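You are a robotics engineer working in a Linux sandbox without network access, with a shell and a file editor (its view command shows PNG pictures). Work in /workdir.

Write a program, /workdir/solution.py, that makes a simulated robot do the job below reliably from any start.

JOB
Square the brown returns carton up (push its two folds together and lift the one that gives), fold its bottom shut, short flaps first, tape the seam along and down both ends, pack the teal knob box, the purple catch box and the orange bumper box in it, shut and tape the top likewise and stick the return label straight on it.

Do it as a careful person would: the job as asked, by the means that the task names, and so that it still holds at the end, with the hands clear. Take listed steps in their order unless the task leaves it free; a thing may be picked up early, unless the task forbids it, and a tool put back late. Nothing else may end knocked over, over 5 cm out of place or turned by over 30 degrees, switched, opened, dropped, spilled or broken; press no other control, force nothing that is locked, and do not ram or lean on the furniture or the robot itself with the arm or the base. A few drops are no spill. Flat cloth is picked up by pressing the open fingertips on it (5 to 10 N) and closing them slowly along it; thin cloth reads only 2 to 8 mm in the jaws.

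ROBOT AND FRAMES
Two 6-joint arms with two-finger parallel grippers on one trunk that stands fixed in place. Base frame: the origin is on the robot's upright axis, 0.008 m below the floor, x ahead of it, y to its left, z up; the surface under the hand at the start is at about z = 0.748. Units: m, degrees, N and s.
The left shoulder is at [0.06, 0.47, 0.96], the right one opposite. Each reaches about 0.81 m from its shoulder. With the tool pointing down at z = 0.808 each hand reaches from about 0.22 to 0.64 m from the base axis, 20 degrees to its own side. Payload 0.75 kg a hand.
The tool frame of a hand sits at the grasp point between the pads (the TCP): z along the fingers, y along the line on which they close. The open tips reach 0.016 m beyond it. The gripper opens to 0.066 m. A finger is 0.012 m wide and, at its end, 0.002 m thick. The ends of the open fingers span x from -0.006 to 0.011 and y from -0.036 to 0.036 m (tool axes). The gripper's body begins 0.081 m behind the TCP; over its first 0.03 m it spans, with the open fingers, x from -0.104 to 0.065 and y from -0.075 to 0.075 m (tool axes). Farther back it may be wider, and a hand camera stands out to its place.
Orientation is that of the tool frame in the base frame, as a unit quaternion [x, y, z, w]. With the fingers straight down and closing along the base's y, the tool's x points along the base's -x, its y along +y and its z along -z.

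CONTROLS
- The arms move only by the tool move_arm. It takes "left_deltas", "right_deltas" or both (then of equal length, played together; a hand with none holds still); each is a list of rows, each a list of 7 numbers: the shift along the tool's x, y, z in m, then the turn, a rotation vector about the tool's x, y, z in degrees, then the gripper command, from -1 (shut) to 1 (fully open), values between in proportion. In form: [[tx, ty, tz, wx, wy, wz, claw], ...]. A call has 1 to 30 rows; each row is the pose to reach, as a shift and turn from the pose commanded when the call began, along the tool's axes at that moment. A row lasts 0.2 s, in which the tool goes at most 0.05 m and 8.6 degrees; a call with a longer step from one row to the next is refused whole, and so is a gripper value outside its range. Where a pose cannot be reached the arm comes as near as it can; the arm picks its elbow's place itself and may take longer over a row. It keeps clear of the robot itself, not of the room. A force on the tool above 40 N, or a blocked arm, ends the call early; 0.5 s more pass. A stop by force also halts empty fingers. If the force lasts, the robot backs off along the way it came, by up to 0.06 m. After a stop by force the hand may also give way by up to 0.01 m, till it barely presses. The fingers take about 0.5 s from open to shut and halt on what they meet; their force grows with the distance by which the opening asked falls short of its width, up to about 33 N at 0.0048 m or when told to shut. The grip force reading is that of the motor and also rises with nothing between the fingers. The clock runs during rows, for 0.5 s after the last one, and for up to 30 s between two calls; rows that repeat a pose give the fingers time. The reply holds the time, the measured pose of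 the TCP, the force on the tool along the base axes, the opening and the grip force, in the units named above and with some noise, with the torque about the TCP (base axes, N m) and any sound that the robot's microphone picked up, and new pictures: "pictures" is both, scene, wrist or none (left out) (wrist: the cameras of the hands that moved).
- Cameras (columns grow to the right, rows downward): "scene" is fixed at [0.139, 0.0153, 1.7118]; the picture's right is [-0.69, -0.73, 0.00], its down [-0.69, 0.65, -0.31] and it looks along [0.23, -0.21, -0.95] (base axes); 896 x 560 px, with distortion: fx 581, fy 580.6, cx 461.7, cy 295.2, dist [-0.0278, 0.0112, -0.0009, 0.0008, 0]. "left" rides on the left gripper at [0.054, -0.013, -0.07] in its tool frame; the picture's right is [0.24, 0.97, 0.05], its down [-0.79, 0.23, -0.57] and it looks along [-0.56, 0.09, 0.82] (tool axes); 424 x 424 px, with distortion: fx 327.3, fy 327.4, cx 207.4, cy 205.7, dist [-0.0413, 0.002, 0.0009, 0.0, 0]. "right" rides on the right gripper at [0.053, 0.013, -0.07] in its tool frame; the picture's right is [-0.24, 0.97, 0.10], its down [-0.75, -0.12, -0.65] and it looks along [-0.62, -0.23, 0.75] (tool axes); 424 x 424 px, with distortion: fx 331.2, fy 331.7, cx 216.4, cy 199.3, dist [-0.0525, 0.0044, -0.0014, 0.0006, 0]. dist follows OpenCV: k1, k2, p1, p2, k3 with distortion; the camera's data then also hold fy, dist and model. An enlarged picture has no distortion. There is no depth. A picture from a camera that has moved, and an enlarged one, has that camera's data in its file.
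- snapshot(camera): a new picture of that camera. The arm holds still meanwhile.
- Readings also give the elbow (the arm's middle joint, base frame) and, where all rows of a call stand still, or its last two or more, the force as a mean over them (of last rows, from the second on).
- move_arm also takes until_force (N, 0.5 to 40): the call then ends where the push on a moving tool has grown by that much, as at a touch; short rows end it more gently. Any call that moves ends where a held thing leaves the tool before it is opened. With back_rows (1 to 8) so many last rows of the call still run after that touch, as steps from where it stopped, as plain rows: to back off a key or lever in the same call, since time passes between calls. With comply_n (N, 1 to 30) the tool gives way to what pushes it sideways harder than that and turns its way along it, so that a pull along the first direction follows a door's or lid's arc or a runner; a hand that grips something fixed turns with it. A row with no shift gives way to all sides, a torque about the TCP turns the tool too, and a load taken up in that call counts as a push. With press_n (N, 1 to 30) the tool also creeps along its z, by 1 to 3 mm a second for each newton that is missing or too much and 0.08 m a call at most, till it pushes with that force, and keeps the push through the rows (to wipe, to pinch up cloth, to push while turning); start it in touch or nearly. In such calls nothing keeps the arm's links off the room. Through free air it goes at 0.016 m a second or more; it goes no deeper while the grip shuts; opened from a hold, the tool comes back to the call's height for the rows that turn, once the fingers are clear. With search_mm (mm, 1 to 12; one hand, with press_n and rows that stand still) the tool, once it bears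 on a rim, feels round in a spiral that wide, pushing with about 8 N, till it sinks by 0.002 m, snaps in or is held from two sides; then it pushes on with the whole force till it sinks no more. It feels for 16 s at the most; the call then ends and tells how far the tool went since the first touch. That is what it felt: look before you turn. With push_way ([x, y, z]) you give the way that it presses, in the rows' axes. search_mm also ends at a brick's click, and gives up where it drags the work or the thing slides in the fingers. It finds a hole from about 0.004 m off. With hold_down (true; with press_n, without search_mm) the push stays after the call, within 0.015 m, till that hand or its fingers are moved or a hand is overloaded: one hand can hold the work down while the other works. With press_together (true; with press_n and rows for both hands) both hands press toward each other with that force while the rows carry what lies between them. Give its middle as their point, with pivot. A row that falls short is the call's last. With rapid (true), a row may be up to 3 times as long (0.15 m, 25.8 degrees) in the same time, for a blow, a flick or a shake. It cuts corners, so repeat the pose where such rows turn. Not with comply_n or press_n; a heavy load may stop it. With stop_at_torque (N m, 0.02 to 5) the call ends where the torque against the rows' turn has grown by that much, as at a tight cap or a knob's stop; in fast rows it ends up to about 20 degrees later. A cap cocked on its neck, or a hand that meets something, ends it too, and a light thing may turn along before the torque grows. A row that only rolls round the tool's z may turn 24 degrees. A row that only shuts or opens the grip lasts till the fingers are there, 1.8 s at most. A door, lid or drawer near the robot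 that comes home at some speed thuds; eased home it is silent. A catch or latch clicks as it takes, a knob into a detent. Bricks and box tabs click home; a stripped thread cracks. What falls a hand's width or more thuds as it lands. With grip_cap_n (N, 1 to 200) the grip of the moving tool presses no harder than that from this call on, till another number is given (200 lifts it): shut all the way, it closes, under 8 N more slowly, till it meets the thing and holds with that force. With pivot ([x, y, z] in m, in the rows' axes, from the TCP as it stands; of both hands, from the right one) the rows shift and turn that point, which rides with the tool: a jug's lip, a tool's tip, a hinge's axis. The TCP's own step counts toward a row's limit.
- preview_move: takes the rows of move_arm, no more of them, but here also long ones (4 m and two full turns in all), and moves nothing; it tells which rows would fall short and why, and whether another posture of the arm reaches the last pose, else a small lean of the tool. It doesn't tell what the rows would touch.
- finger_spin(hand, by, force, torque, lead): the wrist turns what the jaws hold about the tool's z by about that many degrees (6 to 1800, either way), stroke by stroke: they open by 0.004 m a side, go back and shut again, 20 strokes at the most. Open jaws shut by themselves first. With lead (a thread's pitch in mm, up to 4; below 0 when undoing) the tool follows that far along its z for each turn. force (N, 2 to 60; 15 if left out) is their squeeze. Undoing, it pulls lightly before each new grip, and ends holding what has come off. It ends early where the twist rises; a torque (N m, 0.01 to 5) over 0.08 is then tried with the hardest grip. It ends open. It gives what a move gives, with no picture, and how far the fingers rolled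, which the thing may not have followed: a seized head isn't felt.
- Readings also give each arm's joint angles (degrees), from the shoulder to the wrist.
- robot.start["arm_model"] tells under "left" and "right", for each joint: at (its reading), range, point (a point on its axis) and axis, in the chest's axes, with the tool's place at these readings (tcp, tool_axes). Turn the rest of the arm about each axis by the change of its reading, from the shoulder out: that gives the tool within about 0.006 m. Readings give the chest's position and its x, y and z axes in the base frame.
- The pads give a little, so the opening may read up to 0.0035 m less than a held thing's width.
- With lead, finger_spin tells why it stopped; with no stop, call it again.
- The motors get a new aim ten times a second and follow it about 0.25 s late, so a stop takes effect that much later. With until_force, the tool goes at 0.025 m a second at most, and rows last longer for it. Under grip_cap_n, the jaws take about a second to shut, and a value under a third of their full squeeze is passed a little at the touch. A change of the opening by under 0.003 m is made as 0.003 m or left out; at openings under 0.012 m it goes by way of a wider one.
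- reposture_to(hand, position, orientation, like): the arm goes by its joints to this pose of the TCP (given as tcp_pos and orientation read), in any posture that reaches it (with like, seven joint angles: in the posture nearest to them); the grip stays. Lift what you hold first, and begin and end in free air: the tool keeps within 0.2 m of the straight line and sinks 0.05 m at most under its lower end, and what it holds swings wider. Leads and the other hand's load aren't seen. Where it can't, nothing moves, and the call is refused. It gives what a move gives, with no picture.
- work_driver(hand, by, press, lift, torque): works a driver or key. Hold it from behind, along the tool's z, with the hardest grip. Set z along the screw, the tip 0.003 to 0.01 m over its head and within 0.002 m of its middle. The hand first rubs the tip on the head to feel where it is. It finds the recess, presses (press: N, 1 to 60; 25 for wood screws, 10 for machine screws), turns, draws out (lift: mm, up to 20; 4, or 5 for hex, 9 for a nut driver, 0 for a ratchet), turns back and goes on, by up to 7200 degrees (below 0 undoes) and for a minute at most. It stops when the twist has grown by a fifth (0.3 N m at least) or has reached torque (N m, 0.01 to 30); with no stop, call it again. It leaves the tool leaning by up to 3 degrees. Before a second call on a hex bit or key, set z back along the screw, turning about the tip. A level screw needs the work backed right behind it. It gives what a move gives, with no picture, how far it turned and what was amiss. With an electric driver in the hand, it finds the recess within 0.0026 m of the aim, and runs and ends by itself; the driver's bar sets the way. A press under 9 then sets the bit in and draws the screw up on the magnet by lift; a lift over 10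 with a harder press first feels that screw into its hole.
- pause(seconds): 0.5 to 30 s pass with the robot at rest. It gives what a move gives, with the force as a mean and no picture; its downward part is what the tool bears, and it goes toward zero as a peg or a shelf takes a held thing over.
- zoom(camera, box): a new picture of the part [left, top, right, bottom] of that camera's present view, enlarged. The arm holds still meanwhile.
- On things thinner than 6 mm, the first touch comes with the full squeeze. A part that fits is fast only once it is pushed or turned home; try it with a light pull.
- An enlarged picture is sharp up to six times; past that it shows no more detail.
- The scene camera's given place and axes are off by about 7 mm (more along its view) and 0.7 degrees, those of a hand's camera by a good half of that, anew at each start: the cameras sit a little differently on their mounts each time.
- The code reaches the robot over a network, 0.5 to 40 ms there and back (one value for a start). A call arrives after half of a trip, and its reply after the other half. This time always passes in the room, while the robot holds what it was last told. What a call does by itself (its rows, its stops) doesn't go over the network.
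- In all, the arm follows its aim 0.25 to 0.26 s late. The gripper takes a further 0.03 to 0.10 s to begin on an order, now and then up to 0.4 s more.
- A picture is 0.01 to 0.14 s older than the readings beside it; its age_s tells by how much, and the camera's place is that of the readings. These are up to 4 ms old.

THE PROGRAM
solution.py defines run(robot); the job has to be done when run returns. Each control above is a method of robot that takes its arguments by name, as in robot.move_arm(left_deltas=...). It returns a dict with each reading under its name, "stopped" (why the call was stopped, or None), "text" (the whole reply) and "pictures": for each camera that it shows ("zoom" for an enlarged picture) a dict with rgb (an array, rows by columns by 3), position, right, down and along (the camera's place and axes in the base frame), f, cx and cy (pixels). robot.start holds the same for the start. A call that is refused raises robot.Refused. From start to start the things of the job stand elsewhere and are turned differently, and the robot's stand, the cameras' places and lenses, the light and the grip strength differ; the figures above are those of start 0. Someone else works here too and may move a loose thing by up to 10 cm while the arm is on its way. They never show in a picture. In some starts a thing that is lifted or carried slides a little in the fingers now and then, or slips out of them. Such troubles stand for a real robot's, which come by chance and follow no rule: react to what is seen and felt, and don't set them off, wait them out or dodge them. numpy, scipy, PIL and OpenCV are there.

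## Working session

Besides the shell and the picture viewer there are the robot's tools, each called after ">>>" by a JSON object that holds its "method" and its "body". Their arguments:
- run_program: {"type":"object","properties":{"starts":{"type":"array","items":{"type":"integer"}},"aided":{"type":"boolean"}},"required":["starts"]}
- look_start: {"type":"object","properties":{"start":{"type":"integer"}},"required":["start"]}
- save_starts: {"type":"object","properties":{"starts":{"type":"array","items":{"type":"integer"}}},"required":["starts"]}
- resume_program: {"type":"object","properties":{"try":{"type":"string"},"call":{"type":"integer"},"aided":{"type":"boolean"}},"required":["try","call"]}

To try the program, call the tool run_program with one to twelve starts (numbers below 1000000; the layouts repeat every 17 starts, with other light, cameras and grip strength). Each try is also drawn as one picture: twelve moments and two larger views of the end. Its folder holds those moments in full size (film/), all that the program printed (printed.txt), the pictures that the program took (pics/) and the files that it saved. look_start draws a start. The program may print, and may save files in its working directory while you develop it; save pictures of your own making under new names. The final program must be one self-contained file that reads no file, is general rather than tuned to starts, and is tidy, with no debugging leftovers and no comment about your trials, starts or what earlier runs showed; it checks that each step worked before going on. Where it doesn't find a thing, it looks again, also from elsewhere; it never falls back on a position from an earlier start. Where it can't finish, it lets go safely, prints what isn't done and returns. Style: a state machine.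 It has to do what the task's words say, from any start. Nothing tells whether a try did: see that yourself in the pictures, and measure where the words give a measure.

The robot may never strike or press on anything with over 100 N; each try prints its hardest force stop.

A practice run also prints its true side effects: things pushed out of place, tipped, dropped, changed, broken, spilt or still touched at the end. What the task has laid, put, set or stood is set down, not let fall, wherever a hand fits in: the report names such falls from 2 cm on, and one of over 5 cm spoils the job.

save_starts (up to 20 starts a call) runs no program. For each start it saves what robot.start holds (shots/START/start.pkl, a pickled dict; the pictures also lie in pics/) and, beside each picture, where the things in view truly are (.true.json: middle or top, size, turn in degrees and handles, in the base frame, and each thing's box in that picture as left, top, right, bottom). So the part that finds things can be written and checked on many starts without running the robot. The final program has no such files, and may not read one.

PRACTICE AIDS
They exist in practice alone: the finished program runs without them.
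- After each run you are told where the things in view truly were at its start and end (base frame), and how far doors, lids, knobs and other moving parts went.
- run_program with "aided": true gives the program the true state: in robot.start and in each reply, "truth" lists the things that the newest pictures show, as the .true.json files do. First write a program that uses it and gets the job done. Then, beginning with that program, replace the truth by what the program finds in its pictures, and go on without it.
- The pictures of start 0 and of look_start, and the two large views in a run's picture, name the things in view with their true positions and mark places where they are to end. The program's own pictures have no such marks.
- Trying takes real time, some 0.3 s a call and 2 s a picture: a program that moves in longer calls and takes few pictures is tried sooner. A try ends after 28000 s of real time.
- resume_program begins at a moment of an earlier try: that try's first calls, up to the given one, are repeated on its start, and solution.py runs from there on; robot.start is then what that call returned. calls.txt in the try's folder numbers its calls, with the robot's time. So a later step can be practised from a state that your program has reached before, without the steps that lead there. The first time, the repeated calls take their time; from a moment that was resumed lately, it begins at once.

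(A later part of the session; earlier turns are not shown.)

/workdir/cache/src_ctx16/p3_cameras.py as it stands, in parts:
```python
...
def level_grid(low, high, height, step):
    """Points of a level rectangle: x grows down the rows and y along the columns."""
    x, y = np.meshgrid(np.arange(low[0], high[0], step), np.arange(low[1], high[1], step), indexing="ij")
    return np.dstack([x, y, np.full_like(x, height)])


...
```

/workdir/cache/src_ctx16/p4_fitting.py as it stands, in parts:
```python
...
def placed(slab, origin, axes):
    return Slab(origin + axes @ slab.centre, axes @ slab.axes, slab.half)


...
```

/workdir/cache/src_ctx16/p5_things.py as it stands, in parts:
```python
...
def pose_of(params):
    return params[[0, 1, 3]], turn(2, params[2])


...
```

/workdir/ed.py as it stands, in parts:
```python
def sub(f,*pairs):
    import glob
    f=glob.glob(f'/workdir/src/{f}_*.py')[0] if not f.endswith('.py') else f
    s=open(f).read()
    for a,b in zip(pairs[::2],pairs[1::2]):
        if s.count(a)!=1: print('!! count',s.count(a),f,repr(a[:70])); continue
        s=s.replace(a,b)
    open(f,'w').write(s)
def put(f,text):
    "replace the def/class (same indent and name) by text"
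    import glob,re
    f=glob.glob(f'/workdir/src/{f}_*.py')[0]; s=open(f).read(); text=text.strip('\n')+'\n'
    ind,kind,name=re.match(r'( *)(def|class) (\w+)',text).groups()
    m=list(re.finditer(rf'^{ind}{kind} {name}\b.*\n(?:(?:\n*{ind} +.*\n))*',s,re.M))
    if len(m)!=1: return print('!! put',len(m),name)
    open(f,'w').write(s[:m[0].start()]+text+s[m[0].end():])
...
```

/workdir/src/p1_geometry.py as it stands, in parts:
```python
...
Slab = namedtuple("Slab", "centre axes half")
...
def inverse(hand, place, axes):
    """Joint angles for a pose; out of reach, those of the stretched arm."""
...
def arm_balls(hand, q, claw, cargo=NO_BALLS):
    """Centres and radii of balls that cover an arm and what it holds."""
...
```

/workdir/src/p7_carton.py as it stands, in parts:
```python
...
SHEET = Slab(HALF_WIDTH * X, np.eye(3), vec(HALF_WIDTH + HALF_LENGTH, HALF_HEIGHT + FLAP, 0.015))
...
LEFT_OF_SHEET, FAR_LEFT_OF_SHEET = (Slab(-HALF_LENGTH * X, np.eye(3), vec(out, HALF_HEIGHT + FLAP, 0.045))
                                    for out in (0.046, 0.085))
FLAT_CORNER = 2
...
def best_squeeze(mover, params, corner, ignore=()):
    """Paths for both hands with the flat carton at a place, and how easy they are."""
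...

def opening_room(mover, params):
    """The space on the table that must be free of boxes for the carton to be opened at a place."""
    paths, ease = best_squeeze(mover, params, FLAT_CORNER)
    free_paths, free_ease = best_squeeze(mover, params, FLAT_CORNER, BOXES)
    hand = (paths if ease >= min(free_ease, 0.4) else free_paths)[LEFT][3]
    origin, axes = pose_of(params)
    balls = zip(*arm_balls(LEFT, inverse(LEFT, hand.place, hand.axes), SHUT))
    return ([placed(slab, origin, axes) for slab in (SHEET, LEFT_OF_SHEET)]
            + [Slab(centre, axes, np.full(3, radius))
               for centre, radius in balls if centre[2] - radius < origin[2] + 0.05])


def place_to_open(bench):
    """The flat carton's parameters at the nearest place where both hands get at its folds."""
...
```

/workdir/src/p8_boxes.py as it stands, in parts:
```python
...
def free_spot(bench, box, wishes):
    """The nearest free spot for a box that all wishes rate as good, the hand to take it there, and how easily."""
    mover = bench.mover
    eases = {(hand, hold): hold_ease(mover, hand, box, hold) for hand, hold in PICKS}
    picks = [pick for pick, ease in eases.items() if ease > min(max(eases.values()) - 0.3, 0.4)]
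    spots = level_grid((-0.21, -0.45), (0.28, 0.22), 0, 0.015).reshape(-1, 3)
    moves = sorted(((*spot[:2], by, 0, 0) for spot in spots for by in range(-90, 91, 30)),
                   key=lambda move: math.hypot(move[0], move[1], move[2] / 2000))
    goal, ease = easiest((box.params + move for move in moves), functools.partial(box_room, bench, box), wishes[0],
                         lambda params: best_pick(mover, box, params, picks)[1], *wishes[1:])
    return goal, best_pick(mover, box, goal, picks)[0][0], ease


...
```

```bash
cd /workdir && grep "^14 \|^15 \|^13 " cache/mc2.txt cache/mc3.txt | cut -c1-200; head -17 cache/mc3.txt | cut -c1-150; python3 - <<'EOF'
import cv2,numpy as np
I=[cv2.imread(f'v/lay{k}.png')[:330,:1000] for k in (14,139,152,15)]
cv2.imwrite('v/a.png',np.vstack(I))
EOF
```

```text
cache/mc2.txt:13 ok cpu51 so0.4l st0.2l so0.7l st0.8l sp0.6l so0.7l
cache/mc2.txt:14 ok cpu23 st0.3r st0.6r sp0.7l so0.6l
cache/mc2.txt:15 ok cpu48 st0.6r sp0.8r so0.9l
cache/mc3.txt:13 ok cpu51 so0.4l st0.1l so0.8r st0.8l sp0.6l
cache/mc3.txt:14 FAIL cpu36 st0.1l st1.0l st0.1l [MAKE_ROOM set_aside<clear_boxes there is no free spot for the teal knob box] st0.1l st1.0l st0.1l [MAKE_ROOM set_aside<clear_boxes there is no free sp
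cache/mc3.txt:15 ok cpu46 st0.5r sp0.8r so0.9l
0 ok cpu16 sp0.9l so1.0l
1 ok cpu22 so0.7r st0.6l sp0.7l
2 ok cpu23 sp0.6l st0.6l sp0.8l so0.6l PACK['l: q3 134 q3=139@0 shoul -4@0b18']
3 ok cpu32 st0.6l sp0.5l st0.9l sp0.6l so0.7l
4 ok cpu35 st0.6l sp0.6l st0.6l sp0.6l so0.6l
5 ok cpu31 st0.4l st0.8r sp0.7l
6 ok cpu15 sp0.7l so0.7l st0.7l sp0.6l so0.8l
7 ok cpu26 st0.7l sp0.6l st0.9l sp0.7l so0.7l
8 ok cpu30 st0.3l sp0.6l st0.9l sp0.8l so0.6l
9 ok cpu27 st0.6r st0.8r sp0.7l so0.7l
10 ok cpu30 st0.7l sp0.9l so0.6l
11 ok cpu23 st0.7l sp0.2l sp0.8l so0.8l
12 ok cpu21 st0.8l sp0.8r st0.6l so0.9l
13 ok cpu51 so0.4l st0.1l so0.8r st0.8l sp0.6l
14 FAIL cpu36 st0.1l st1.0l st0.1l [MAKE_ROOM set_aside<clear_boxes there is no free spot for the teal knob box] st0.1l st1.0l st0.1l [MAKE_ROOM set_a
15 ok cpu46 st0.5r sp0.8r so0.9l
16 ok cpu20 sp0.6l st0.6l sp0.7l so0.9l
```

View /workdir/v/a.png

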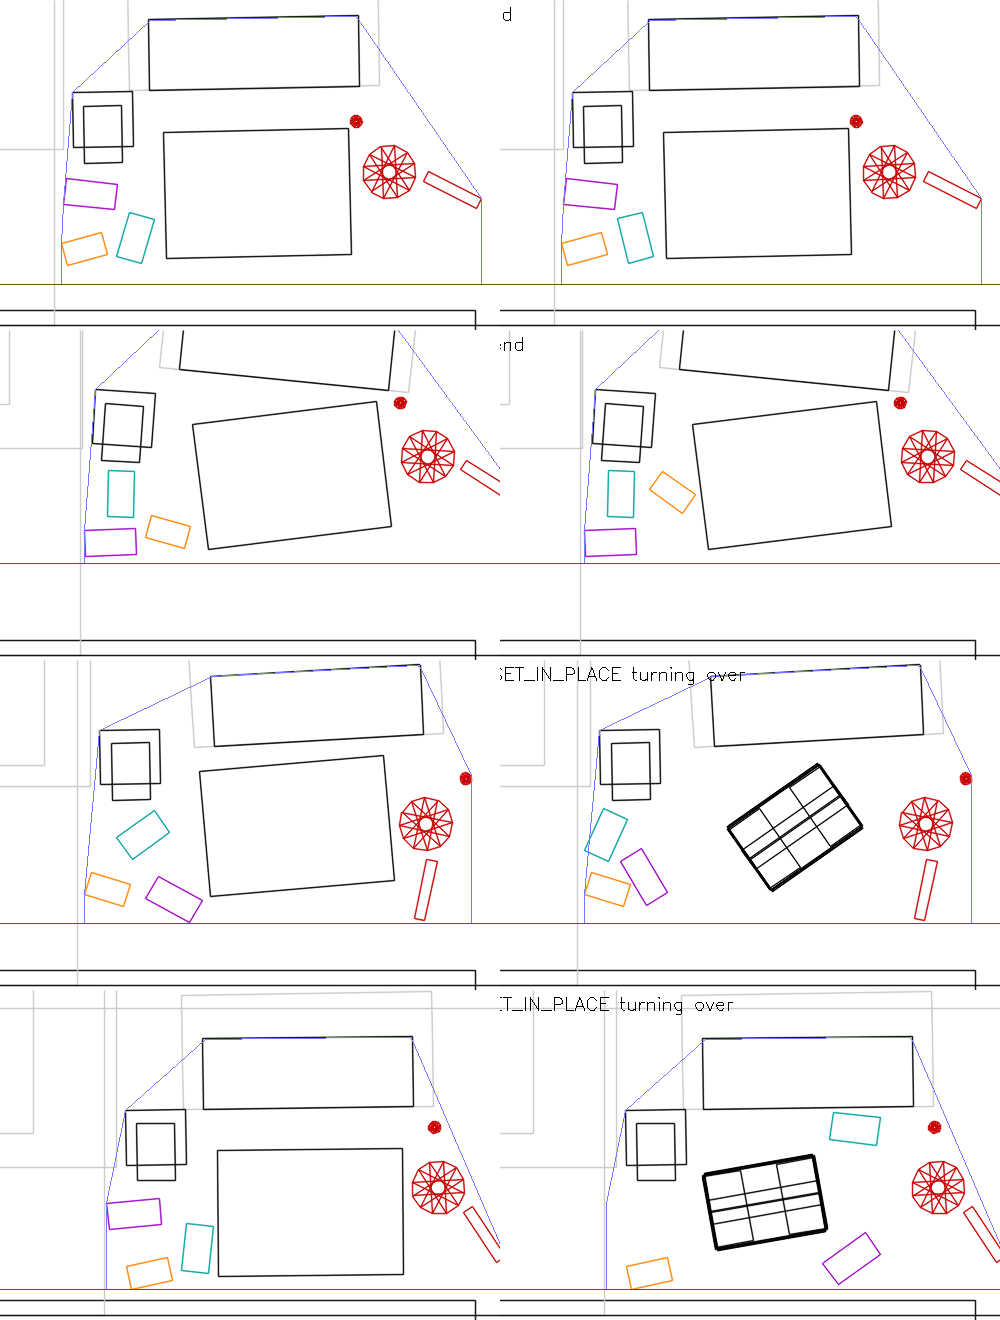

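```bash
cd /workdir && tail -15 cache/mc3.txt | cut -c1-250; pkill -f "python3 - list" ; cat > _e.py <<'EOF'
from ed import *
put('p7', '''
def opening_room(mover, params):
    """The space on the table that must be free of boxes for the carton to be opened at a place."""
    paths, ease = best_squeeze(mover, params, FLAT_CORNER)
    free_paths, free_ease = best_squeeze(mover, params, FLAT_CORNER, BOXES)
    origin, axes = pose_of(params)
    room = [placed(slab, origin, axes) for slab in (SHEET, LEFT_OF_SHEET)]
    for hand, path in (paths if ease >= min(free_ease, 0.4) else free_paths).items():
        balls = zip(*arm_balls(hand, inverse(hand, path[3].place, path[3].axes), path[3].claw))
        room += [Slab(centre, axes, np.full(3, radius))
                 for centre, radius in balls if centre[2] - radius < origin[2] + 0.05]
    return room
''')
sub('p8', "level_grid((-0.21, -0.45), (0.28, 0.22), 0, 0.015)", "level_grid((-0.21, -0.675), (0.28, 0.3), 0, 0.015)")
EOF
./B NONE; export OMP_NUM_THREADS=1 OPENBLAS_NUM_THREADS=1; timeout 560 python3 - "[14,13,11,8,5,15,139,152,253,148]" < dry2.py | cut -c1-250; python3 - <<'EOF'
import cv2,numpy as np
I=[cv2.imread(f'v/lay{k}.png')[:330,:1500] for k in (14,13,11,139)]
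cv2.imwrite('v/a.png',cv2.resize(np.vstack(I),None,fx=0.8,fy=0.8,interpolation=cv2.INTER_AREA))
EOF
```

```text
156 ok cpu51 sp0.6l so0.4l st0.7l sp0.7l so0.7l
157 ok cpu46 sp0.5l moved DRAWp0.7r sp0.4l OVERFOLD['l: q3 125 q4=-192@2 shoul 18@0b15 WIND'] st0.6l sp0.7l so0.7l
158 ok cpu40 sp0.5l so0.7r st0.8l sp0.6l
159 ok cpu24 st0.7r so0.7l st0.6l st0.7l moved st0.6l sp0.7l so0.7l
160 ok cpu21 sp0.4r st0.8l
161 ok cpu42 st0.9l st0.7l sp0.6l moved sp0.6l so1.0l
162 ok cpu17 so0.8l sp0.8l so0.7l
163 ok cpu41 so0.7l st0.6l moved st0.6l sp0.6l so0.8l
164 ok cpu20 sp0.6l st0.6l sp0.7l so0.7l
165 ok cpu19 so0.7l st0.7l moved st0.9l sp0.6l so0.8l
166 ok cpu28 st0.6l sp0.6l so0.7l st0.6l sp0.7l so0.8l
167 ok cpu63 sp0.5l st0.2l sp0.7l st0.7l moved st0.8l sp0.6l so0.6l
168 ok cpu44 st0.7l sp0.7l so0.7l
169 ok cpu20 st0.7l sp0.6l st0.6l moved sp0.7l so0.7l
170 ok cpu24 st0.6l st0.7l sp0.7l so0.6l
built
14 ok cpu47 st0.7r sp0.7l so0.6l
13 ok cpu56 so0.6r st0.8l sp0.6l
11 ok cpu57 st0.7l sp0.2l sp0.8l so0.8l
8 ok cpu72 st0.3l sp0.6l st0.9l sp0.8l so0.6l
5 ok cpu53 st0.5r sp0.7l
15 ok cpu110 st0.6r sp0.8r so0.9l
139 ok cpu245 so0.7r st0.2l sp1.0r moved st-0.5l sp1.0r st0.7l
152 ok cpu94 st0.7l sp0.1l sp1.0r sp0.1r [MAKE_ROOM set_aside<clear_boxes there is no free spot for the purple catch box] st0.7l sp0.2r st0.6l sp0.6r so0.8l
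253 ok cpu43 sp0.2r st0.9l moved sp0.7r so0.7l
148 ok cpu28 st0.6r sp0.7l PACK['l: q3 53 q2=59@1 retur -4@1b6'] so0.6l
```

View /workdir/v/a.png

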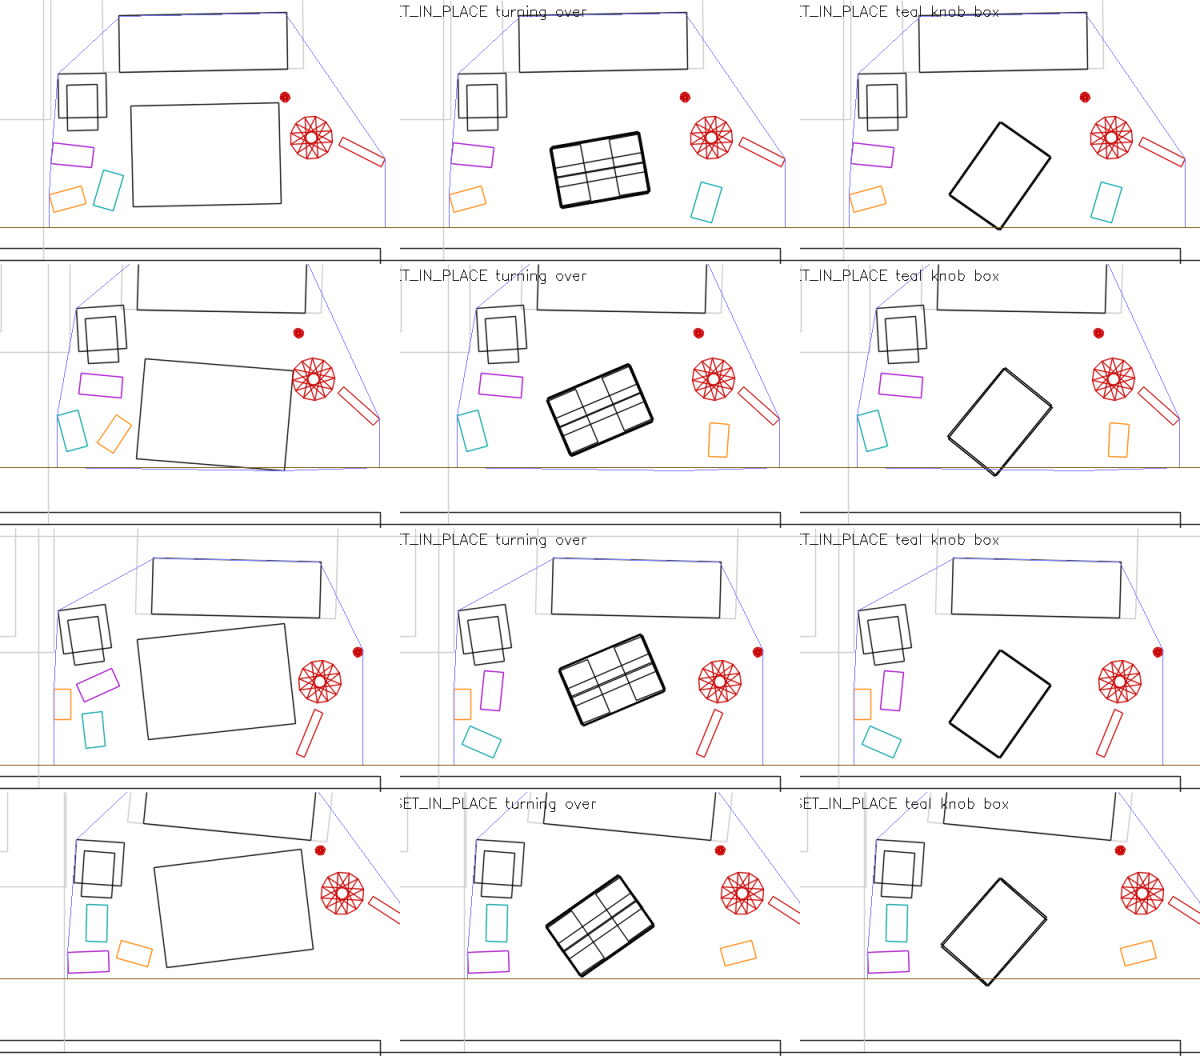

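>>> {"method": "run_program", "body": {"starts": [605,610,523,626,625,623,620,617,627,622,611,612], "aided": true}}

```text
start 605: the program ran to its end; ended at 1405 s after 714 calls; force stops 0; side effects: none; picture: runs/101_start605/film.png
truly, at the start (base frame, m): brown returns carton middle [0.531, -0.137, 0.748], turned -105.0 degrees; teal knob box middle [0.402, 0.041, 0.764], turned 4.0 degrees; brown returns carton inside top [0.488, -0.126, 0.825], turned -105.0 degrees; purple catch box middle [0.544, 0.079, 0.763], turned -52.0 degrees; orange bumper box middle [0.406, 0.161, 0.761], turned -22.0 degrees; return label middle [0.656, 0.113, 0.822], turned -89.0 degrees; brown returns carton back bottom flap middle [0.406, -0.259, 0.758], turned to 0.0 degrees (shut 90.0, open 0.0); brown returns carton back wall middle [0.492, -0.282, 0.758], turned to 178.0 degrees (shut 90.0, open 0.0); door panel middle [0.396, 0.278, 0.762], turned -9.0 degrees; brown returns carton back top flap middle [0.577, -0.305, 0.758], turned to 0.0 degrees (shut 90.0, open 0.0); brown returns carton front bottom flap middle [0.445, -0.114, 0.748], turned to 0.0 degrees (shut 90.0, open 0.0); brown returns carton left bottom flap middle [0.458, -0.081, 0.755], turned to 0.0 degrees (shut 90.0, open 0.0); brown returns carton left wall middle [0.54, -0.103, 0.755], turned to 2.0 degrees (shut 90.0, open 0.0); door panel middle [0.546, 0.284, 0.762], turned 4.0 degrees; brown returns carton front top flap middle [0.617, -0.16, 0.748], turned to 0.0 degrees (shut 90.0, open 0.0); brown returns carton left top flap middle [0.622, -0.126, 0.755], turned to 0.0 degrees (shut 90.0, open 0.0)
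truly, at the end (base frame, m): brown returns carton middle [0.485, -0.087, 0.799], turned -40.0 degrees; return label middle [0.454, -0.123, 0.851], turned -131.0 degrees; door panel middle [0.396, 0.278, 0.762], turned -9.0 degrees; plain stile middle [0.507, 0.386, 0.757], turned -177.0 degrees; red tape gun middle [0.55, -0.505, 0.776], turned 12.0 degrees; brown returns carton back wall middle [0.39, -0.207, 0.799], turned to 92.1 degrees (shut 90.0, open 0.0); door panel middle [0.546, 0.284, 0.762], turned 4.0 degrees; brown returns carton back top flap middle [0.414, -0.178, 0.849], turned to 90.4 degrees (shut 90.0, open 0.0)
truly, parts that move: brown returns carton back bottom flap turns from 90 (shut) to 0 (open) degrees: 0 at the start, -4.6 to 90.4 on the way, 90 at the end; brown returns carton back wall turns from 90 (shut) to 0 (open) degrees: 178 at the start, 45 to 178 on the way, 92.1 at the end; brown returns carton back top flap turns from 90 (shut) to 0 (open) degrees: 0 at the start, -2.8 to 90.6 on the way, 90.4 at the end; brown returns carton front bottom flap turns from 90 (shut) to 0 (open) degrees: 0 at the start, -2.4 to 90.4 on the way, 90 at the end; brown returns carton left bottom flap turns from 90 (shut) to 0 (open) degrees: 0 at the start, 0 to 154.4 on the way, 89.7 at the end; brown returns carton left wall turns from 90 (shut) to 0 (open) degrees: 2 at the start, 2 to 135 on the way, 87.9 at the end; brown returns carton front top flap turns from 90 (shut) to 0 (open) degrees: 0 at the start, -1.4 to 90.6 on the way, 90.4 at the end; brown returns carton left top flap turns from 90 (shut) to 0 (open) degrees: 0 at the start, -1 to 162.2 on the way, 94.6 at the end

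start 610: the program ran to its end; ended at 1389 s after 703 calls; force stops 0; side effects: none; picture: runs/101_start610/film.png
truly, at the start (base frame, m): brown returns carton middle [0.355, -0.209, 0.735], turned -89.0 degrees; teal knob box middle [0.283, -0.061, 0.752], turned -6.0 degrees; brown returns carton inside top [0.31, -0.21, 0.812], turned -89.0 degrees; purple catch box middle [0.351, 0.066, 0.751], turned 96.0 degrees; orange bumper box middle [0.232, 0.035, 0.749], turned 102.0 degrees; return label middle [0.474, 0.025, 0.808], turned -89.0 degrees; brown returns carton back wall middle [0.359, -0.358, 0.744], turned to 178.0 degrees (shut 90.0, open 0.0); brown returns carton back bottom flap middle [0.27, -0.361, 0.744], turned to 0.0 degrees (shut 90.0, open 0.0); brown returns carton left wall middle [0.354, -0.173, 0.742], turned to 2.0 degrees (shut 90.0, open 0.0); brown returns carton back top flap middle [0.448, -0.356, 0.744], turned to 0.0 degrees (shut 90.0, open 0.0); brown returns carton front bottom flap middle [0.266, -0.211, 0.735], turned to 0.0 degrees (shut 90.0, open 0.0); brown returns carton front top flap middle [0.444, -0.206, 0.735], turned to 0.0 degrees (shut 90.0, open 0.0); brown returns carton left bottom flap middle [0.269, -0.176, 0.742], turned to 0.0 degrees (shut 90.0, open 0.0); brown returns carton left top flap middle [0.439, -0.171, 0.742], turned to 0.0 degrees (shut 90.0, open 0.0); door panel middle [0.26, 0.189, 0.748], turned 1.0 degrees; label feeder middle [0.5, 0.025, 0.771], turned -89.0 degrees
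truly, at the end (base frame, m): brown returns carton middle [0.419, -0.091, 0.786], turned -37.0 degrees; return label middle [0.39, -0.126, 0.838], turned -128.0 degrees; locking bar middle [0.237, 0.554, 0.743], turned -85.0 degrees; red tape gun middle [0.381, -0.574, 0.762], turned 34.0 degrees; plain stile middle [0.367, 0.292, 0.743], turned -179.0 degrees; door panel middle [0.26, 0.189, 0.748], turned 1.0 degrees; brown returns carton back wall middle [0.325, -0.213, 0.786], turned to 89.4 degrees (shut 90.0, open 0.0); brown returns carton back top flap middle [0.348, -0.183, 0.836], turned to 90.3 degrees (shut 90.0, open 0.0); door panel middle [0.4, 0.201, 0.748], turned 2.0 degrees; brown returns carton right top flap middle [0.431, -0.196, 0.828], turned to 96.0 degrees (shut 90.0, open 0.0); door leaflet middle [0.639, 0.544, 0.866], turned -89.0 degrees
truly, parts that move: brown returns carton back wall turns from 90 (shut) to 0 (open) degrees: 178 at the start, 45 to 178 on the way, 89.4 at the end; brown returns carton back bottom flap turns from 90 (shut) to 0 (open) degrees: 0 at the start, -4.2 to 90.7 on the way, 90 at the end; brown returns carton left wall turns from 90 (shut) to 0 (open) degrees: 2 at the start, 2 to 135 on the way, 90.6 at the end; brown returns carton back top flap turns from 90 (shut) to 0 (open) degrees: 0 at the start, -3.8 to 91.3 on the way, 90.3 at the end; brown returns carton front bottom flap turns from 90 (shut) to 0 (open) degrees: 0 at the start, 0 to 90.7 on the way, 90 at the end; brown returns carton front top flap turns from 90 (shut) to 0 (open) degrees: 0 at the start, -1 to 90.7 on the way, 90.3 at the end; brown returns carton left bottom flap turns from 90 (shut) to 0 (open) degrees: 0 at the start,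 0 to 164 on the way, 89.7 at the end; brown returns carton left top flap turns from 90 (shut) to 0 (open) degrees: 0 at the start, -3.3 to 136.9 on the way, 90 at the end

start 523: the program ran to its end; ended at 877 s after 448 calls; force stops 0; side effects: none; picture: runs/101_start523/film.png
truly, at the start (base frame, m): teal knob box middle [0.383, 0.149, 0.757], turned -165.0 degrees; brown returns carton inside top [0.385, -0.127, 0.816], turned -95.0 degrees; purple catch box middle [0.495, 0.078, 0.756], turned -95.0 degrees; orange bumper box middle [0.374, 0.044, 0.754], turned 146.0 degrees; return label middle [0.609, 0.075, 0.813], turned -86.0 degrees; door panel middle [0.387, 0.247, 0.753], turned 9.0 degrees; brown returns carton back bottom flap middle [0.328, -0.272, 0.749], turned to 0.0 degrees (shut 90.0, open 0.0); brown returns carton back wall middle [0.417, -0.28, 0.749], turned to 178.0 degrees (shut 90.0, open 0.0); door panel middle [0.528, 0.264, 0.753], turned 4.0 degrees; brown returns carton front bottom flap middle [0.341, -0.123, 0.74], turned to 0.0 degrees (shut 90.0, open 0.0); brown returns carton left bottom flap middle [0.348, -0.088, 0.746], turned to 0.0 degrees (shut 90.0, open 0.0); brown returns carton left wall middle [0.432, -0.095, 0.746], turned to 2.0 degrees (shut 90.0, open 0.0); brown returns carton back top flap middle [0.505, -0.287, 0.749], turned to 0.0 degrees (shut 90.0, open 0.0); label feeder middle [0.635, 0.077, 0.775], turned -86.0 degrees; brown returns carton front top flap middle [0.518, -0.138, 0.74], turned to 0.0 degrees (shut 90.0, open 0.0); plain stile middle [0.508, 0.356, 0.747], turned 179.0 degrees
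truly, at the end (base frame, m): brown returns carton middle [0.358, -0.201, 0.864], turned -50.0 degrees; teal knob box middle [0.383, 0.149, 0.757], turned -165.0 degrees; brown returns carton inside top [0.417, -0.152, 0.909], turned -50.0 degrees; purple catch box middle [0.493, 0.108, 0.756], turned -66.0 degrees; orange bumper box middle [0.356, -0.496, 0.754], turned 86.0 degrees; return label middle [0.609, 0.075, 0.813], turned -86.0 degrees; brown returns carton front bottom flap middle [0.379, -0.184, 0.942], turned to 45.8 degrees (shut 90.0, open 0.0); brown returns carton right bottom flap middle [0.466, -0.209, 0.909], turned to 92.7 degrees (shut 90.0, open 0.0); brown returns carton right wall middle [0.49, -0.239, 0.864], turned to 88.9 degrees (shut 90.0, open 0.0); red tape gun middle [0.494, -0.486, 0.767], turned 47.0 degrees; locking bar middle [0.372, 0.664, 0.747], turned -101.0 degrees; door panel middle [0.387, 0.247, 0.753], turned 9.0 degrees; brown returns carton front top flap middle [0.359, -0.201, 0.775], turned to 1.4 degrees (shut 90.0, open 0.0); plain stile middle [0.508, 0.356, 0.747], turned 179.0 degrees; brown returns carton left bottom flap middle [0.37, -0.097, 0.909], turned to 93.4 degrees (shut 90.0, open 0.0); brown returns carton right top flap middle [0.49, -0.239, 0.779], turned to 0.1 degrees (shut 90.0, open 0.0)
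truly, parts that move: brown returns carton back bottom flap turns from 90 (shut) to 0 (open) degrees: 0 at the start, -3.8 to 1 on the way, 0.5 at the end; brown returns carton back wall turns from 90 (shut) to 0 (open) degrees: 178 at the start, 45 to 178 on the way, 91.1 at the end; brown returns carton front bottom flap turns from 90 (shut) to 0 (open) degrees: 0 at the start, -2.5 to 90.5 on the way, 45.8 at the end; brown returns carton left bottom flap turns from 90 (shut) to 0 (open) degrees: 0 at the start, 0 to 164.6 on the way, 93.4 at the end; brown returns carton left wall turns from 90 (shut) to 0 (open) degrees: 2 at the start, 2 to 135 on the way, 88.9 at the end; brown returns carton back top flap turns from 90 (shut) to 0 (open) degrees: 0 at the start, -7.6 to 9.1 on the way, 1 at the end; brown returns carton front top flap turns from 90 (shut) to 0 (open) degrees: 0 at the start, -4.9 to 1.7 on the way, 1.4 at the end; brown returns carton left top flap turns from 90 (shut) to 0 (open) degrees: 0 at the start, 0 to 1.3 on the way, 1.2 at the end

start 626: the program ran to its end; ended at 1393 s after 743 calls; force stops 0; side effects: none; picture: runs/101_start626/film.png
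truly, at the start (base frame, m): brown returns carton middle [0.415, -0.106, 0.744], turned -89.0 degrees; teal knob box middle [0.327, 0.061, 0.761], turned -16.0 degrees; brown returns carton inside top [0.371, -0.107, 0.821], turned -89.0 degrees; purple catch box middle [0.414, 0.151, 0.76], turned 84.0 degrees; orange bumper box middle [0.304, 0.163, 0.758], turned -74.0 degrees; return label middle [0.534, 0.127, 0.818], turned -89.0 degrees; label feeder middle [0.56, 0.128, 0.78], turned -89.0 degrees; brown returns carton back wall middle [0.419, -0.256, 0.753], turned to 178.0 degrees (shut 90.0, open 0.0); brown returns carton back bottom flap middle [0.33, -0.258, 0.753], turned to 0.0 degrees (shut 90.0, open 0.0); door panel middle [0.32, 0.292, 0.758], turned 1.0 degrees; door panel middle [0.456, 0.295, 0.758], turned 1.0 degrees; brown returns carton back top flap middle [0.508, -0.254, 0.753], turned to 0.0 degrees (shut 90.0, open 0.0); brown returns carton front bottom flap middle [0.326, -0.108, 0.744], turned to 0.0 degrees (shut 90.0, open 0.0); brown returns carton left wall middle [0.414, -0.071, 0.751], turned to 2.0 degrees (shut 90.0, open 0.0); brown returns carton left bottom flap middle [0.329, -0.073, 0.751], turned to 0.0 degrees (shut 90.0, open 0.0); brown returns carton front top flap middle [0.504, -0.104, 0.744], turned to 0.0 degrees (shut 90.0, open 0.0)
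truly, at the end (base frame, m): brown returns carton middle [0.414, -0.105, 0.795], turned -35.0 degrees; return label middle [0.387, -0.142, 0.848], turned -126.0 degrees; locking bar middle [0.303, 0.598, 0.752], turned -95.0 degrees; red tape gun middle [0.449, -0.485, 0.772], turned 63.0 degrees; plain stile middle [0.427, 0.394, 0.752], turned -179.0 degrees; brown returns carton back top flap middle [0.348, -0.2, 0.845], turned to 90.3 degrees (shut 90.0, open 0.0); door panel middle [0.32, 0.292, 0.758], turned 1.0 degrees; brown returns carton back wall middle [0.326, -0.231, 0.795], turned to 90.5 degrees (shut 90.0, open 0.0); brown returns carton right top flap middle [0.43, -0.211, 0.84], turned to 92.9 degrees (shut 90.0, open 0.0); door panel middle [0.456, 0.295, 0.758], turned 1.0 degrees; brown returns carton right wall middle [0.461, -0.233, 0.795], turned to 89.5 degrees (shut 90.0, open 0.0); brown returns carton left top flap middle [0.31, -0.125, 0.842], turned to 90.0 degrees (shut 90.0, open 0.0); brown returns carton front top flap middle [0.392, -0.136, 0.846], turned to 90.0 degrees (shut 90.0, open 0.0); brown returns carton left wall middle [0.279, -0.103, 0.795], turned to 89.5 degrees (shut 90.0, open 0.0)
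truly, parts that move: brown returns carton back wall turns from 90 (shut) to 0 (open) degrees: 178 at the start, 45 to 178 on the way, 90.5 at the end; brown returns carton back bottom flap turns from 90 (shut) to 0 (open) degrees: 0 at the start, -4.6 to 90.5 on the way, 90 at the end; brown returns carton back top flap turns from 90 (shut) to 0 (open) degrees: 0 at the start, -5 to 90.5 on the way, 90.3 at the end; brown returns carton front bottom flap turns from 90 (shut) to 0 (open) degrees: 0 at the start, 0 to 90.5 on the way, 90 at the end; brown returns carton left wall turns from 90 (shut) to 0 (open) degrees: 2 at the start, 2 to 135 on the way, 89.5 at the end; brown returns carton left bottom flap turns from 90 (shut) to 0 (open) degrees: 0 at the start, 0 to 156.6 on the way, 89.7 at the end; brown returns carton front top flap turns from 90 (shut) to 0 (open) degrees: 0 at the start, -2.6 to 90.9 on the way, 90 at the end; brown returns carton left top flap turns from 90 (shut) to 0 (open) degrees: 0 at the start, -2.6 to 157.2 on the way, 90 at the end

start 625: the program ran to its end; ended at 1267 s after 648 calls; force stops 0; side effects: none; picture: runs/101_start625/film.png
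truly, at the start (base frame, m): brown returns carton middle [0.429, -0.13, 0.74], turned -95.0 degrees; teal knob box middle [0.383, 0.149, 0.757], turned -165.0 degrees; brown returns carton inside top [0.385, -0.127, 0.816], turned -95.0 degrees; purple catch box middle [0.495, 0.078, 0.756], turned -95.0 degrees; orange bumper box middle [0.374, 0.044, 0.754], turned 146.0 degrees; return label middle [0.609, 0.075, 0.813], turned -86.0 degrees; door panel middle [0.387, 0.247, 0.753], turned 9.0 degrees; brown returns carton back bottom flap middle [0.328, -0.272, 0.749], turned to 0.0 degrees (shut 90.0, open 0.0); brown returns carton back wall middle [0.417, -0.28, 0.749], turned to 178.0 degrees (shut 90.0, open 0.0); brown returns carton front bottom flap middle [0.341, -0.123, 0.74], turned to 0.0 degrees (shut 90.0, open 0.0); brown returns carton left bottom flap middle [0.348, -0.088, 0.746], turned to 0.0 degrees (shut 90.0, open 0.0); door panel middle [0.528, 0.264, 0.753], turned 4.0 degrees; brown returns carton left wall middle [0.432, -0.095, 0.746], turned to 2.0 degrees (shut 90.0, open 0.0); brown returns carton back top flap middle [0.505, -0.287, 0.749], turned to 0.0 degrees (shut 90.0, open 0.0); brown returns carton front top flap middle [0.518, -0.138, 0.74], turned to 0.0 degrees (shut 90.0, open 0.0); brown returns carton left top flap middle [0.517, -0.103, 0.746], turned to 0.0 degrees (shut 90.0, open 0.0)
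truly, at the end (base frame, m): brown returns carton middle [0.452, -0.101, 0.79], turned -38.0 degrees; return label middle [0.421, -0.137, 0.843], turned -129.0 degrees; brown returns carton back top flap middle [0.384, -0.195, 0.841], turned to 90.3 degrees (shut 90.0, open 0.0); brown returns carton back wall middle [0.361, -0.225, 0.79], turned to 91.4 degrees (shut 90.0, open 0.0); red tape gun middle [0.496, -0.483, 0.767], turned 48.0 degrees; door panel middle [0.387, 0.247, 0.753], turned 9.0 degrees; brown returns carton right top flap middle [0.464, -0.209, 0.835], turned to 92.4 degrees (shut 90.0, open 0.0); plain stile middle [0.508, 0.356, 0.747], turned 179.0 degrees; brown returns carton right wall middle [0.495, -0.231, 0.79], turned to 88.6 degrees (shut 90.0, open 0.0); brown returns carton left top flap middle [0.349, -0.118, 0.837], turned to 90.0 degrees (shut 90.0, open 0.0); brown returns carton front top flap middle [0.429, -0.131, 0.841], turned to 90.3 degrees (shut 90.0, open 0.0); door panel middle [0.528, 0.264, 0.753], turned 4.0 degrees
truly, parts that move: brown returns carton back bottom flap turns from 90 (shut) to 0 (open) degrees: 0 at the start, -5.3 to 90.5 on the way, 90 at the end; brown returns carton back wall turns from 90 (shut) to 0 (open) degrees: 178 at the start, 45 to 178 on the way, 91.4 at the end; brown returns carton front bottom flap turns from 90 (shut) to 0 (open) degrees: 0 at the start, -2.5 to 90.5 on the way, 90 at the end; brown returns carton left bottom flap turns from 90 (shut) to 0 (open) degrees: 0 at the start, 0 to 151.9 on the way, 89.7 at the end; brown returns carton left wall turns from 90 (shut) to 0 (open) degrees: 2 at the start, 2 to 135 on the way, 88.6 at the end; brown returns carton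 back top flap turns from 90 (shut) to 0 (open) degrees: 0 at the start, -6.8 to 90.5 on the way, 90.3 at the end; brown returns carton front top flap turns from 90 (shut) to 0 (open) degrees: 0 at the start, -1.5 to 90.4 on the way, 90.3 at the end; brown returns carton left top flap turns from 90 (shut) to 0 (open) degrees: 0 at the start, -3.8 to 137.1 on the way, 90 at the end

start 623: the program ran to its end; ended at 1268 s after 654 calls; force stops 0; side effects: none; picture: runs/101_start623/film.png
truly, at the start (base frame, m): brown returns carton middle [0.408, -0.138, 0.744], turned -84.0 degrees; teal knob box middle [0.297, 0.094, 0.76], turned 6.0 degrees; brown returns carton inside top [0.364, -0.143, 0.821], turned -84.0 degrees; purple catch box middle [0.41, 0.083, 0.759], turned -66.0 degrees; orange bumper box middle [0.362, 0.172, 0.757], turned 0.0 degrees; return label middle [0.521, 0.112, 0.817], turned -82.0 degrees; brown returns carton front bottom flap middle [0.32, -0.148, 0.744], turned to 0.0 degrees (shut 90.0, open 0.0); brown returns carton left bottom flap middle [0.32, -0.112, 0.75], turned to 0.0 degrees (shut 90.0, open 0.0); brown returns carton left wall middle [0.404, -0.104, 0.75], turned to 2.0 degrees (shut 90.0, open 0.0); brown returns carton back bottom flap middle [0.335, -0.297, 0.753], turned to 0.0 degrees (shut 90.0, open 0.0); brown returns carton back wall middle [0.424, -0.287, 0.753], turned to 178.0 degrees (shut 90.0, open 0.0); door panel middle [0.331, 0.259, 0.757], turned -4.0 degrees; brown returns carton front top flap middle [0.496, -0.129, 0.744], turned to 0.0 degrees (shut 90.0, open 0.0); brown returns carton left top flap middle [0.489, -0.095, 0.75], turned to 0.0 degrees (shut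 90.0, open 0.0); brown returns carton back top flap middle [0.512, -0.278, 0.753], turned to 0.0 degrees (shut 90.0, open 0.0); door panel middle [0.459, 0.253, 0.757], turned 7.0 degrees
truly, at the end (base frame, m): brown returns carton middle [0.423, -0.106, 0.794], turned -35.0 degrees; return label middle [0.397, -0.141, 0.847], turned -125.0 degrees; red tape gun middle [0.379, -0.466, 0.771], turned -22.0 degrees; plain stile middle [0.408, 0.373, 0.752], turned 177.0 degrees; locking bar middle [0.345, 0.625, 0.751], turned -87.0 degrees; brown returns carton back top flap middle [0.362, -0.204, 0.845], turned to 90.2 degrees (shut 90.0, open 0.0); brown returns carton back wall middle [0.34, -0.235, 0.795], turned to 92.3 degrees (shut 90.0, open 0.0); door panel middle [0.331, 0.259, 0.757], turned -4.0 degrees; brown returns carton right top flap middle [0.441, -0.214, 0.841], turned to 90.0 degrees (shut 90.0, open 0.0); brown returns carton right wall middle [0.473, -0.235, 0.795], turned to 87.7 degrees (shut 90.0, open 0.0); door panel middle [0.459, 0.253, 0.757], turned 7.0 degrees; brown returns carton left top flap middle [0.322, -0.127, 0.841], turned to 90.6 degrees (shut 90.0, open 0.0); brown returns carton front top flap middle [0.401, -0.137, 0.845], turned to 90.3 degrees (shut 90.0, open 0.0); brown returns carton left wall middle [0.29, -0.107, 0.795], turned to 87.7 degrees (shut 90.0, open 0.0)
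truly, parts that move: brown returns carton front bottom flap turns from 90 (shut) to 0 (open) degrees: 0 at the start, 0 to 90.8 on the way, 90 at the end; brown returns carton left bottom flap turns from 90 (shut) to 0 (open) degrees: 0 at the start, 0 to 135.6 on the way, 89.7 at the end; brown returns carton left wall turns from 90 (shut) to 0 (open) degrees: 2 at the start, 2 to 135 on the way, 87.7 at the end; brown returns carton back bottom flap turns from 90 (shut) to 0 (open) degrees: 0 at the start, -5.8 to 90.4 on the way, 90 at the end; brown returns carton back wall turns from 90 (shut) to 0 (open) degrees: 178 at the start, 45 to 178 on the way, 92.3 at the end; brown returns carton front top flap turns from 90 (shut) to 0 (open) degrees: 0 at the start, -7.3 to 90.4 on the way, 90.3 at the end; brown returns carton left top flap turns from 90 (shut) to 0 (open) degrees: 0 at the start, 0 to 156 on the way, 90.6 at the end; brown returns carton back top flap turns from 90 (shut) to 0 (open) degrees: 0 at the start, -3.4 to 90.4 on the way, 90.2 at the end

start 620: the program ran to its end; ended at 1569 s after 818 calls; force stops 0; side effects: none; picture: runs/101_start620/film.png
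truly, at the start (base frame, m): brown returns carton middle [0.425, -0.079, 0.751], turned -82.0 degrees; teal knob box middle [0.298, 0.102, 0.768], turned -127.0 degrees; brown returns carton inside top [0.381, -0.084, 0.828], turned -82.0 degrees; purple catch box middle [0.426, 0.172, 0.767], turned 122.0 degrees; orange bumper box middle [0.327, 0.226, 0.765], turned 44.0 degrees; return label middle [0.551, 0.173, 0.824], turned -88.0 degrees; door panel middle [0.325, 0.322, 0.764], turned -1.0 degrees; door panel middle [0.472, 0.317, 0.764], turned 8.0 degrees; brown returns carton left bottom flap middle [0.336, -0.055, 0.757], turned to 0.0 degrees (shut 90.0, open 0.0); brown returns carton front bottom flap middle [0.337, -0.09, 0.751], turned to 0.0 degrees (shut 90.0, open 0.0); label feeder middle [0.577, 0.174, 0.787], turned -88.0 degrees; brown returns carton left wall middle [0.421, -0.044, 0.757], turned to 2.0 degrees (shut 90.0, open 0.0); plain stile middle [0.429, 0.44, 0.759], turned -179.0 degrees; brown returns carton back bottom flap middle [0.357, -0.239, 0.76], turned to 0.0 degrees (shut 90.0, open 0.0); press-in hinge middle [0.608, 0.305, 0.788], turned -113.0 degrees; brown returns carton back wall middle [0.445, -0.227, 0.76], turned to 178.0 degrees (shut 90.0, open 0.0)
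truly, at the end (base frame, m): brown returns carton middle [0.409, -0.108, 0.801], turned -36.0 degrees; return label middle [0.38, -0.144, 0.854], turned -127.0 degrees; red tape gun middle [0.411, -0.408, 0.778], turned -11.0 degrees; door panel middle [0.325, 0.322, 0.764], turned -1.0 degrees; plain stile middle [0.429, 0.44, 0.759], turned -179.0 degrees; brown returns carton back top flap middle [0.341, -0.201, 0.852], turned to 90.6 degrees (shut 90.0, open 0.0); brown returns carton back wall middle [0.318, -0.232, 0.802], turned to 89.8 degrees (shut 90.0, open 0.0); brown returns carton right top flap middle [0.424, -0.213, 0.845], turned to 94.8 degrees (shut 90.0, open 0.0); door panel middle [0.472, 0.317, 0.764], turned 8.0 degrees; brown returns carton right wall middle [0.454, -0.236, 0.802], turned to 90.2 degrees (shut 90.0, open 0.0); brown returns carton left top flap middle [0.304, -0.126, 0.845], turned to 94.2 degrees (shut 90.0, open 0.0); brown returns carton front top flap middle [0.387, -0.139, 0.852], turned to 90.5 degrees (shut 90.0, open 0.0); brown returns carton left wall middle [0.273, -0.104, 0.802], turned to 90.2 degrees (shut 90.0, open 0.0)
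truly, parts that move: brown returns carton left bottom flap turns from 90 (shut) to 0 (open) degrees: 0 at the start, 0 to 162.4 on the way, 89.7 at the end; brown returns carton front bottom flap turns from 90 (shut) to 0 (open) degrees: 0 at the start, 0 to 90.5 on the way, 90 at the end; brown returns carton left wall turns from 90 (shut) to 0 (open) degrees: 2 at the start, 2 to 135 on the way, 90.2 at the end; brown returns carton back bottom flap turns from 90 (shut) to 0 (open) degrees: 0 at the start, -1.9 to 90.5 on the way, 90 at the end; brown returns carton back wall turns from 90 (shut) to 0 (open) degrees: 178 at the start, 45 to 178 on the way, 89.8 at the end; brown returns carton left top flap turns from 90 (shut) to 0 (open) degrees: 0 at the start, -2.9 to 160.1 on the way, 94.2 at the end; brown returns carton front top flap turns from 90 (shut) to 0 (open) degrees: 0 at the start, -6.9 to 90.9 on the way, 90.5 at the end; brown returns carton right bottom flap turns from 90 (shut) to 0 (open) degrees: -0 at the start, -0 to 164.3 on the way, 89.7 at the end

start 617: the program ran to its end; ended at 1375 s after 723 calls; force stops 2, the hardest at 43 N; side effects: none; picture: runs/101_start617/film.png
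truly, at the start (base frame, m): brown returns carton middle [0.453, -0.269, 0.737], turned -94.0 degrees; teal knob box middle [0.331, -0.033, 0.754], turned -3.0 degrees; brown returns carton inside top [0.409, -0.266, 0.814], turned -94.0 degrees; purple catch box middle [0.469, 0.028, 0.753], turned 57.0 degrees; orange bumper box middle [0.331, 0.08, 0.751], turned 60.0 degrees; return label middle [0.586, -0.016, 0.81], turned -82.0 degrees; door panel middle [0.372, 0.176, 0.75], turned -17.0 degrees; brown returns carton left bottom flap middle [0.371, -0.228, 0.743], turned to 0.0 degrees (shut 90.0, open 0.0); door panel middle [0.515, 0.164, 0.75], turned -5.0 degrees; brown returns carton back bottom flap middle [0.354, -0.412, 0.746], turned to 0.0 degrees (shut 90.0, open 0.0); brown returns carton front bottom flap middle [0.365, -0.262, 0.737], turned to 0.0 degrees (shut 90.0, open 0.0); brown returns carton back wall middle [0.442, -0.418, 0.746], turned to 178.0 degrees (shut 90.0, open 0.0); brown returns carton left wall middle [0.456, -0.234, 0.743], turned to 2.0 degrees (shut 90.0, open 0.0); brown returns carton back top flap middle [0.531, -0.425, 0.746], turned to 0.0 degrees (shut 90.0, open 0.0); brown returns carton front top flap middle [0.542, -0.275, 0.737], turned to 0.0 degrees (shut 90.0, open 0.0); brown returns carton left top flap middle [0.54, -0.24, 0.743], turned to 0.0 degrees (shut 90.0, open 0.0)
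truly, at the end (base frame, m): brown returns carton middle [0.416, -0.104, 0.787], turned -37.0 degrees; return label middle [0.385, -0.139, 0.84], turned -127.0 degrees; locking bar middle [0.365, 0.486, 0.744], turned -103.0 degrees; red tape gun middle [0.437, -0.625, 0.764], turned 28.0 degrees; brown returns carton back wall middle [0.326, -0.229, 0.788], turned to 91.3 degrees (shut 90.0, open 0.0); brown returns carton back top flap middle [0.349, -0.199, 0.838], turned to 90.2 degrees (shut 90.0, open 0.0); plain stile middle [0.499, 0.266, 0.744], turned 175.0 degrees; door panel middle [0.372, 0.176, 0.75], turned -17.0 degrees; brown returns carton right top flap middle [0.43, -0.212, 0.831], turned to 94.6 degrees (shut 90.0, open 0.0); brown returns carton right wall middle [0.46, -0.234, 0.788], turned to 88.7 degrees (shut 90.0, open 0.0)
truly, parts that move: brown returns carton left bottom flap turns from 90 (shut) to 0 (open) degrees: 0 at the start, 0 to 154.5 on the way, 89.7 at the end; brown returns carton back bottom flap turns from 90 (shut) to 0 (open) degrees: 0 at the start, -5.5 to 90.4 on the way, 90 at the end; brown returns carton front bottom flap turns from 90 (shut) to 0 (open) degrees: 0 at the start, 0 to 90.5 on the way, 90 at the end; brown returns carton back wall turns from 90 (shut) to 0 (open) degrees: 178 at the start, 45 to 178 on the way, 91.3 at the end; brown returns carton left wall turns from 90 (shut) to 0 (open) degrees: 2 at the start, 2 to 135 on the way, 88.7 at the end; brown returns carton back top flap turns from 90 (shut) to 0 (open) degrees: 0 at the start, -2.5 to 90.6 on the way, 90.2 at the end; brown returns carton front top flap turns from 90 (shut) to 0 (open) degrees: 0 at the start, -2.8 to 90.4 on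 the way, 90.3 at the end; brown returns carton left top flap turns from 90 (shut) to 0 (open) degrees: 0 at the start, 0 to 120.2 on the way, 90 at the end

start 627: the program ran to its end; ended at 1006 s after 583 calls; force stops 3, the hardest at 40 N; side effects: w catch box was dropped, not set down; purple catch box was let fall 8 cm into its place; picture: runs/101_start627/film.png
truly, at the start (base frame, m): brown returns carton middle [0.355, -0.208, 0.735], turned -88.0 degrees; teal knob box middle [0.283, -0.061, 0.752], turned -6.0 degrees; brown returns carton inside top [0.311, -0.21, 0.812], turned -88.0 degrees; purple catch box middle [0.351, 0.067, 0.751], turned 96.0 degrees; orange bumper box middle [0.232, 0.035, 0.749], turned 102.0 degrees; return label middle [0.474, 0.025, 0.808], turned -88.0 degrees; brown returns carton back wall middle [0.359, -0.358, 0.744], turned to 178.0 degrees (shut 90.0, open 0.0); brown returns carton back top flap middle [0.448, -0.356, 0.744], turned to 0.0 degrees (shut 90.0, open 0.0); label feeder middle [0.5, 0.025, 0.771], turned -88.0 degrees; brown returns carton back bottom flap middle [0.27, -0.361, 0.744], turned to 0.0 degrees (shut 90.0, open 0.0); door panel middle [0.4, 0.201, 0.748], turned 2.0 degrees; door panel middle [0.26, 0.189, 0.748], turned 2.0 degrees; brown returns carton front top flap middle [0.444, -0.206, 0.735], turned to 0.0 degrees (shut 90.0, open 0.0); brown returns carton left wall middle [0.354, -0.173, 0.742], turned to 2.0 degrees (shut 90.0, open 0.0); brown returns carton left top flap middle [0.439, -0.171, 0.742], turned to 0.0 degrees (shut 90.0, open 0.0); brown returns carton front bottom flap middle [0.266, -0.211, 0.735], turned to 0.0 degrees (shut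 90.0, open 0.0)
truly, at the end (base frame, m): brown returns carton middle [0.425, -0.079, 0.786], turned -27.0 degrees; teal knob box middle [0.417, -0.14, 0.758], turned -120.0 degrees; brown returns carton inside top [0.39, -0.147, 0.741], turned -27.0 degrees; purple catch box middle [0.428, -0.285, 0.785], turned -118.0 degrees; orange bumper box middle [0.232, 0.035, 0.749], turned 102.0 degrees; return label middle [0.474, 0.025, 0.808], turned -89.0 degrees; locking bar middle [0.236, 0.554, 0.743], turned -85.0 degrees; red tape gun middle [0.38, -0.567, 0.762], turned 34.0 degrees; plain stile middle [0.367, 0.292, 0.743], turned -178.0 degrees; door panel middle [0.26, 0.189, 0.748], turned 2.0 degrees; door panel middle [0.4, 0.201, 0.748], turned 2.0 degrees; door leaflet middle [0.639, 0.544, 0.866], turned -88.0 degrees; brown returns carton back top flap middle [0.358, -0.218, 0.875], turned to -0.5 degrees (shut 90.0, open 0.0)
truly, parts that move: brown returns carton back wall turns from 90 (shut) to 0 (open) degrees: 178 at the start, 45 to 178 on the way, 91.5 at the end; brown returns carton back top flap turns from 90 (shut) to 0 (open) degrees: 0 at the start, -4.5 to 13.7 on the way, -0.5 at the end; brown returns carton back bottom flap turns from 90 (shut) to 0 (open) degrees: 0 at the start, -3.6 to 90.5 on the way, 90.3 at the end; brown returns carton front top flap turns from 90 (shut) to 0 (open) degrees: 0 at the start, -1.3 to 6.2 on the way, 0.9 at the end; brown returns carton left wall turns from 90 (shut) to 0 (open) degrees: 2 at the start, 2 to 135 on the way, 88.5 at the end; brown returns carton left top flap turns from 90 (shut) to 0 (open) degrees: 0 at the start, 0 to 1.3 on the way, 1.2 at the end; brown returns carton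 front bottom flap turns from 90 (shut) to 0 (open) degrees: 0 at the start, 0 to 90.6 on the way, 90.3 at the end; brown returns carton left bottom flap turns from 90 (shut) to 0 (open) degrees: 0 at the start, 0 to 163 on the way, 90 at the end

start 622: the program ran to its end; ended at 1393 s after 712 calls; force stops 0; side effects: none; picture: runs/101_start622/film.png
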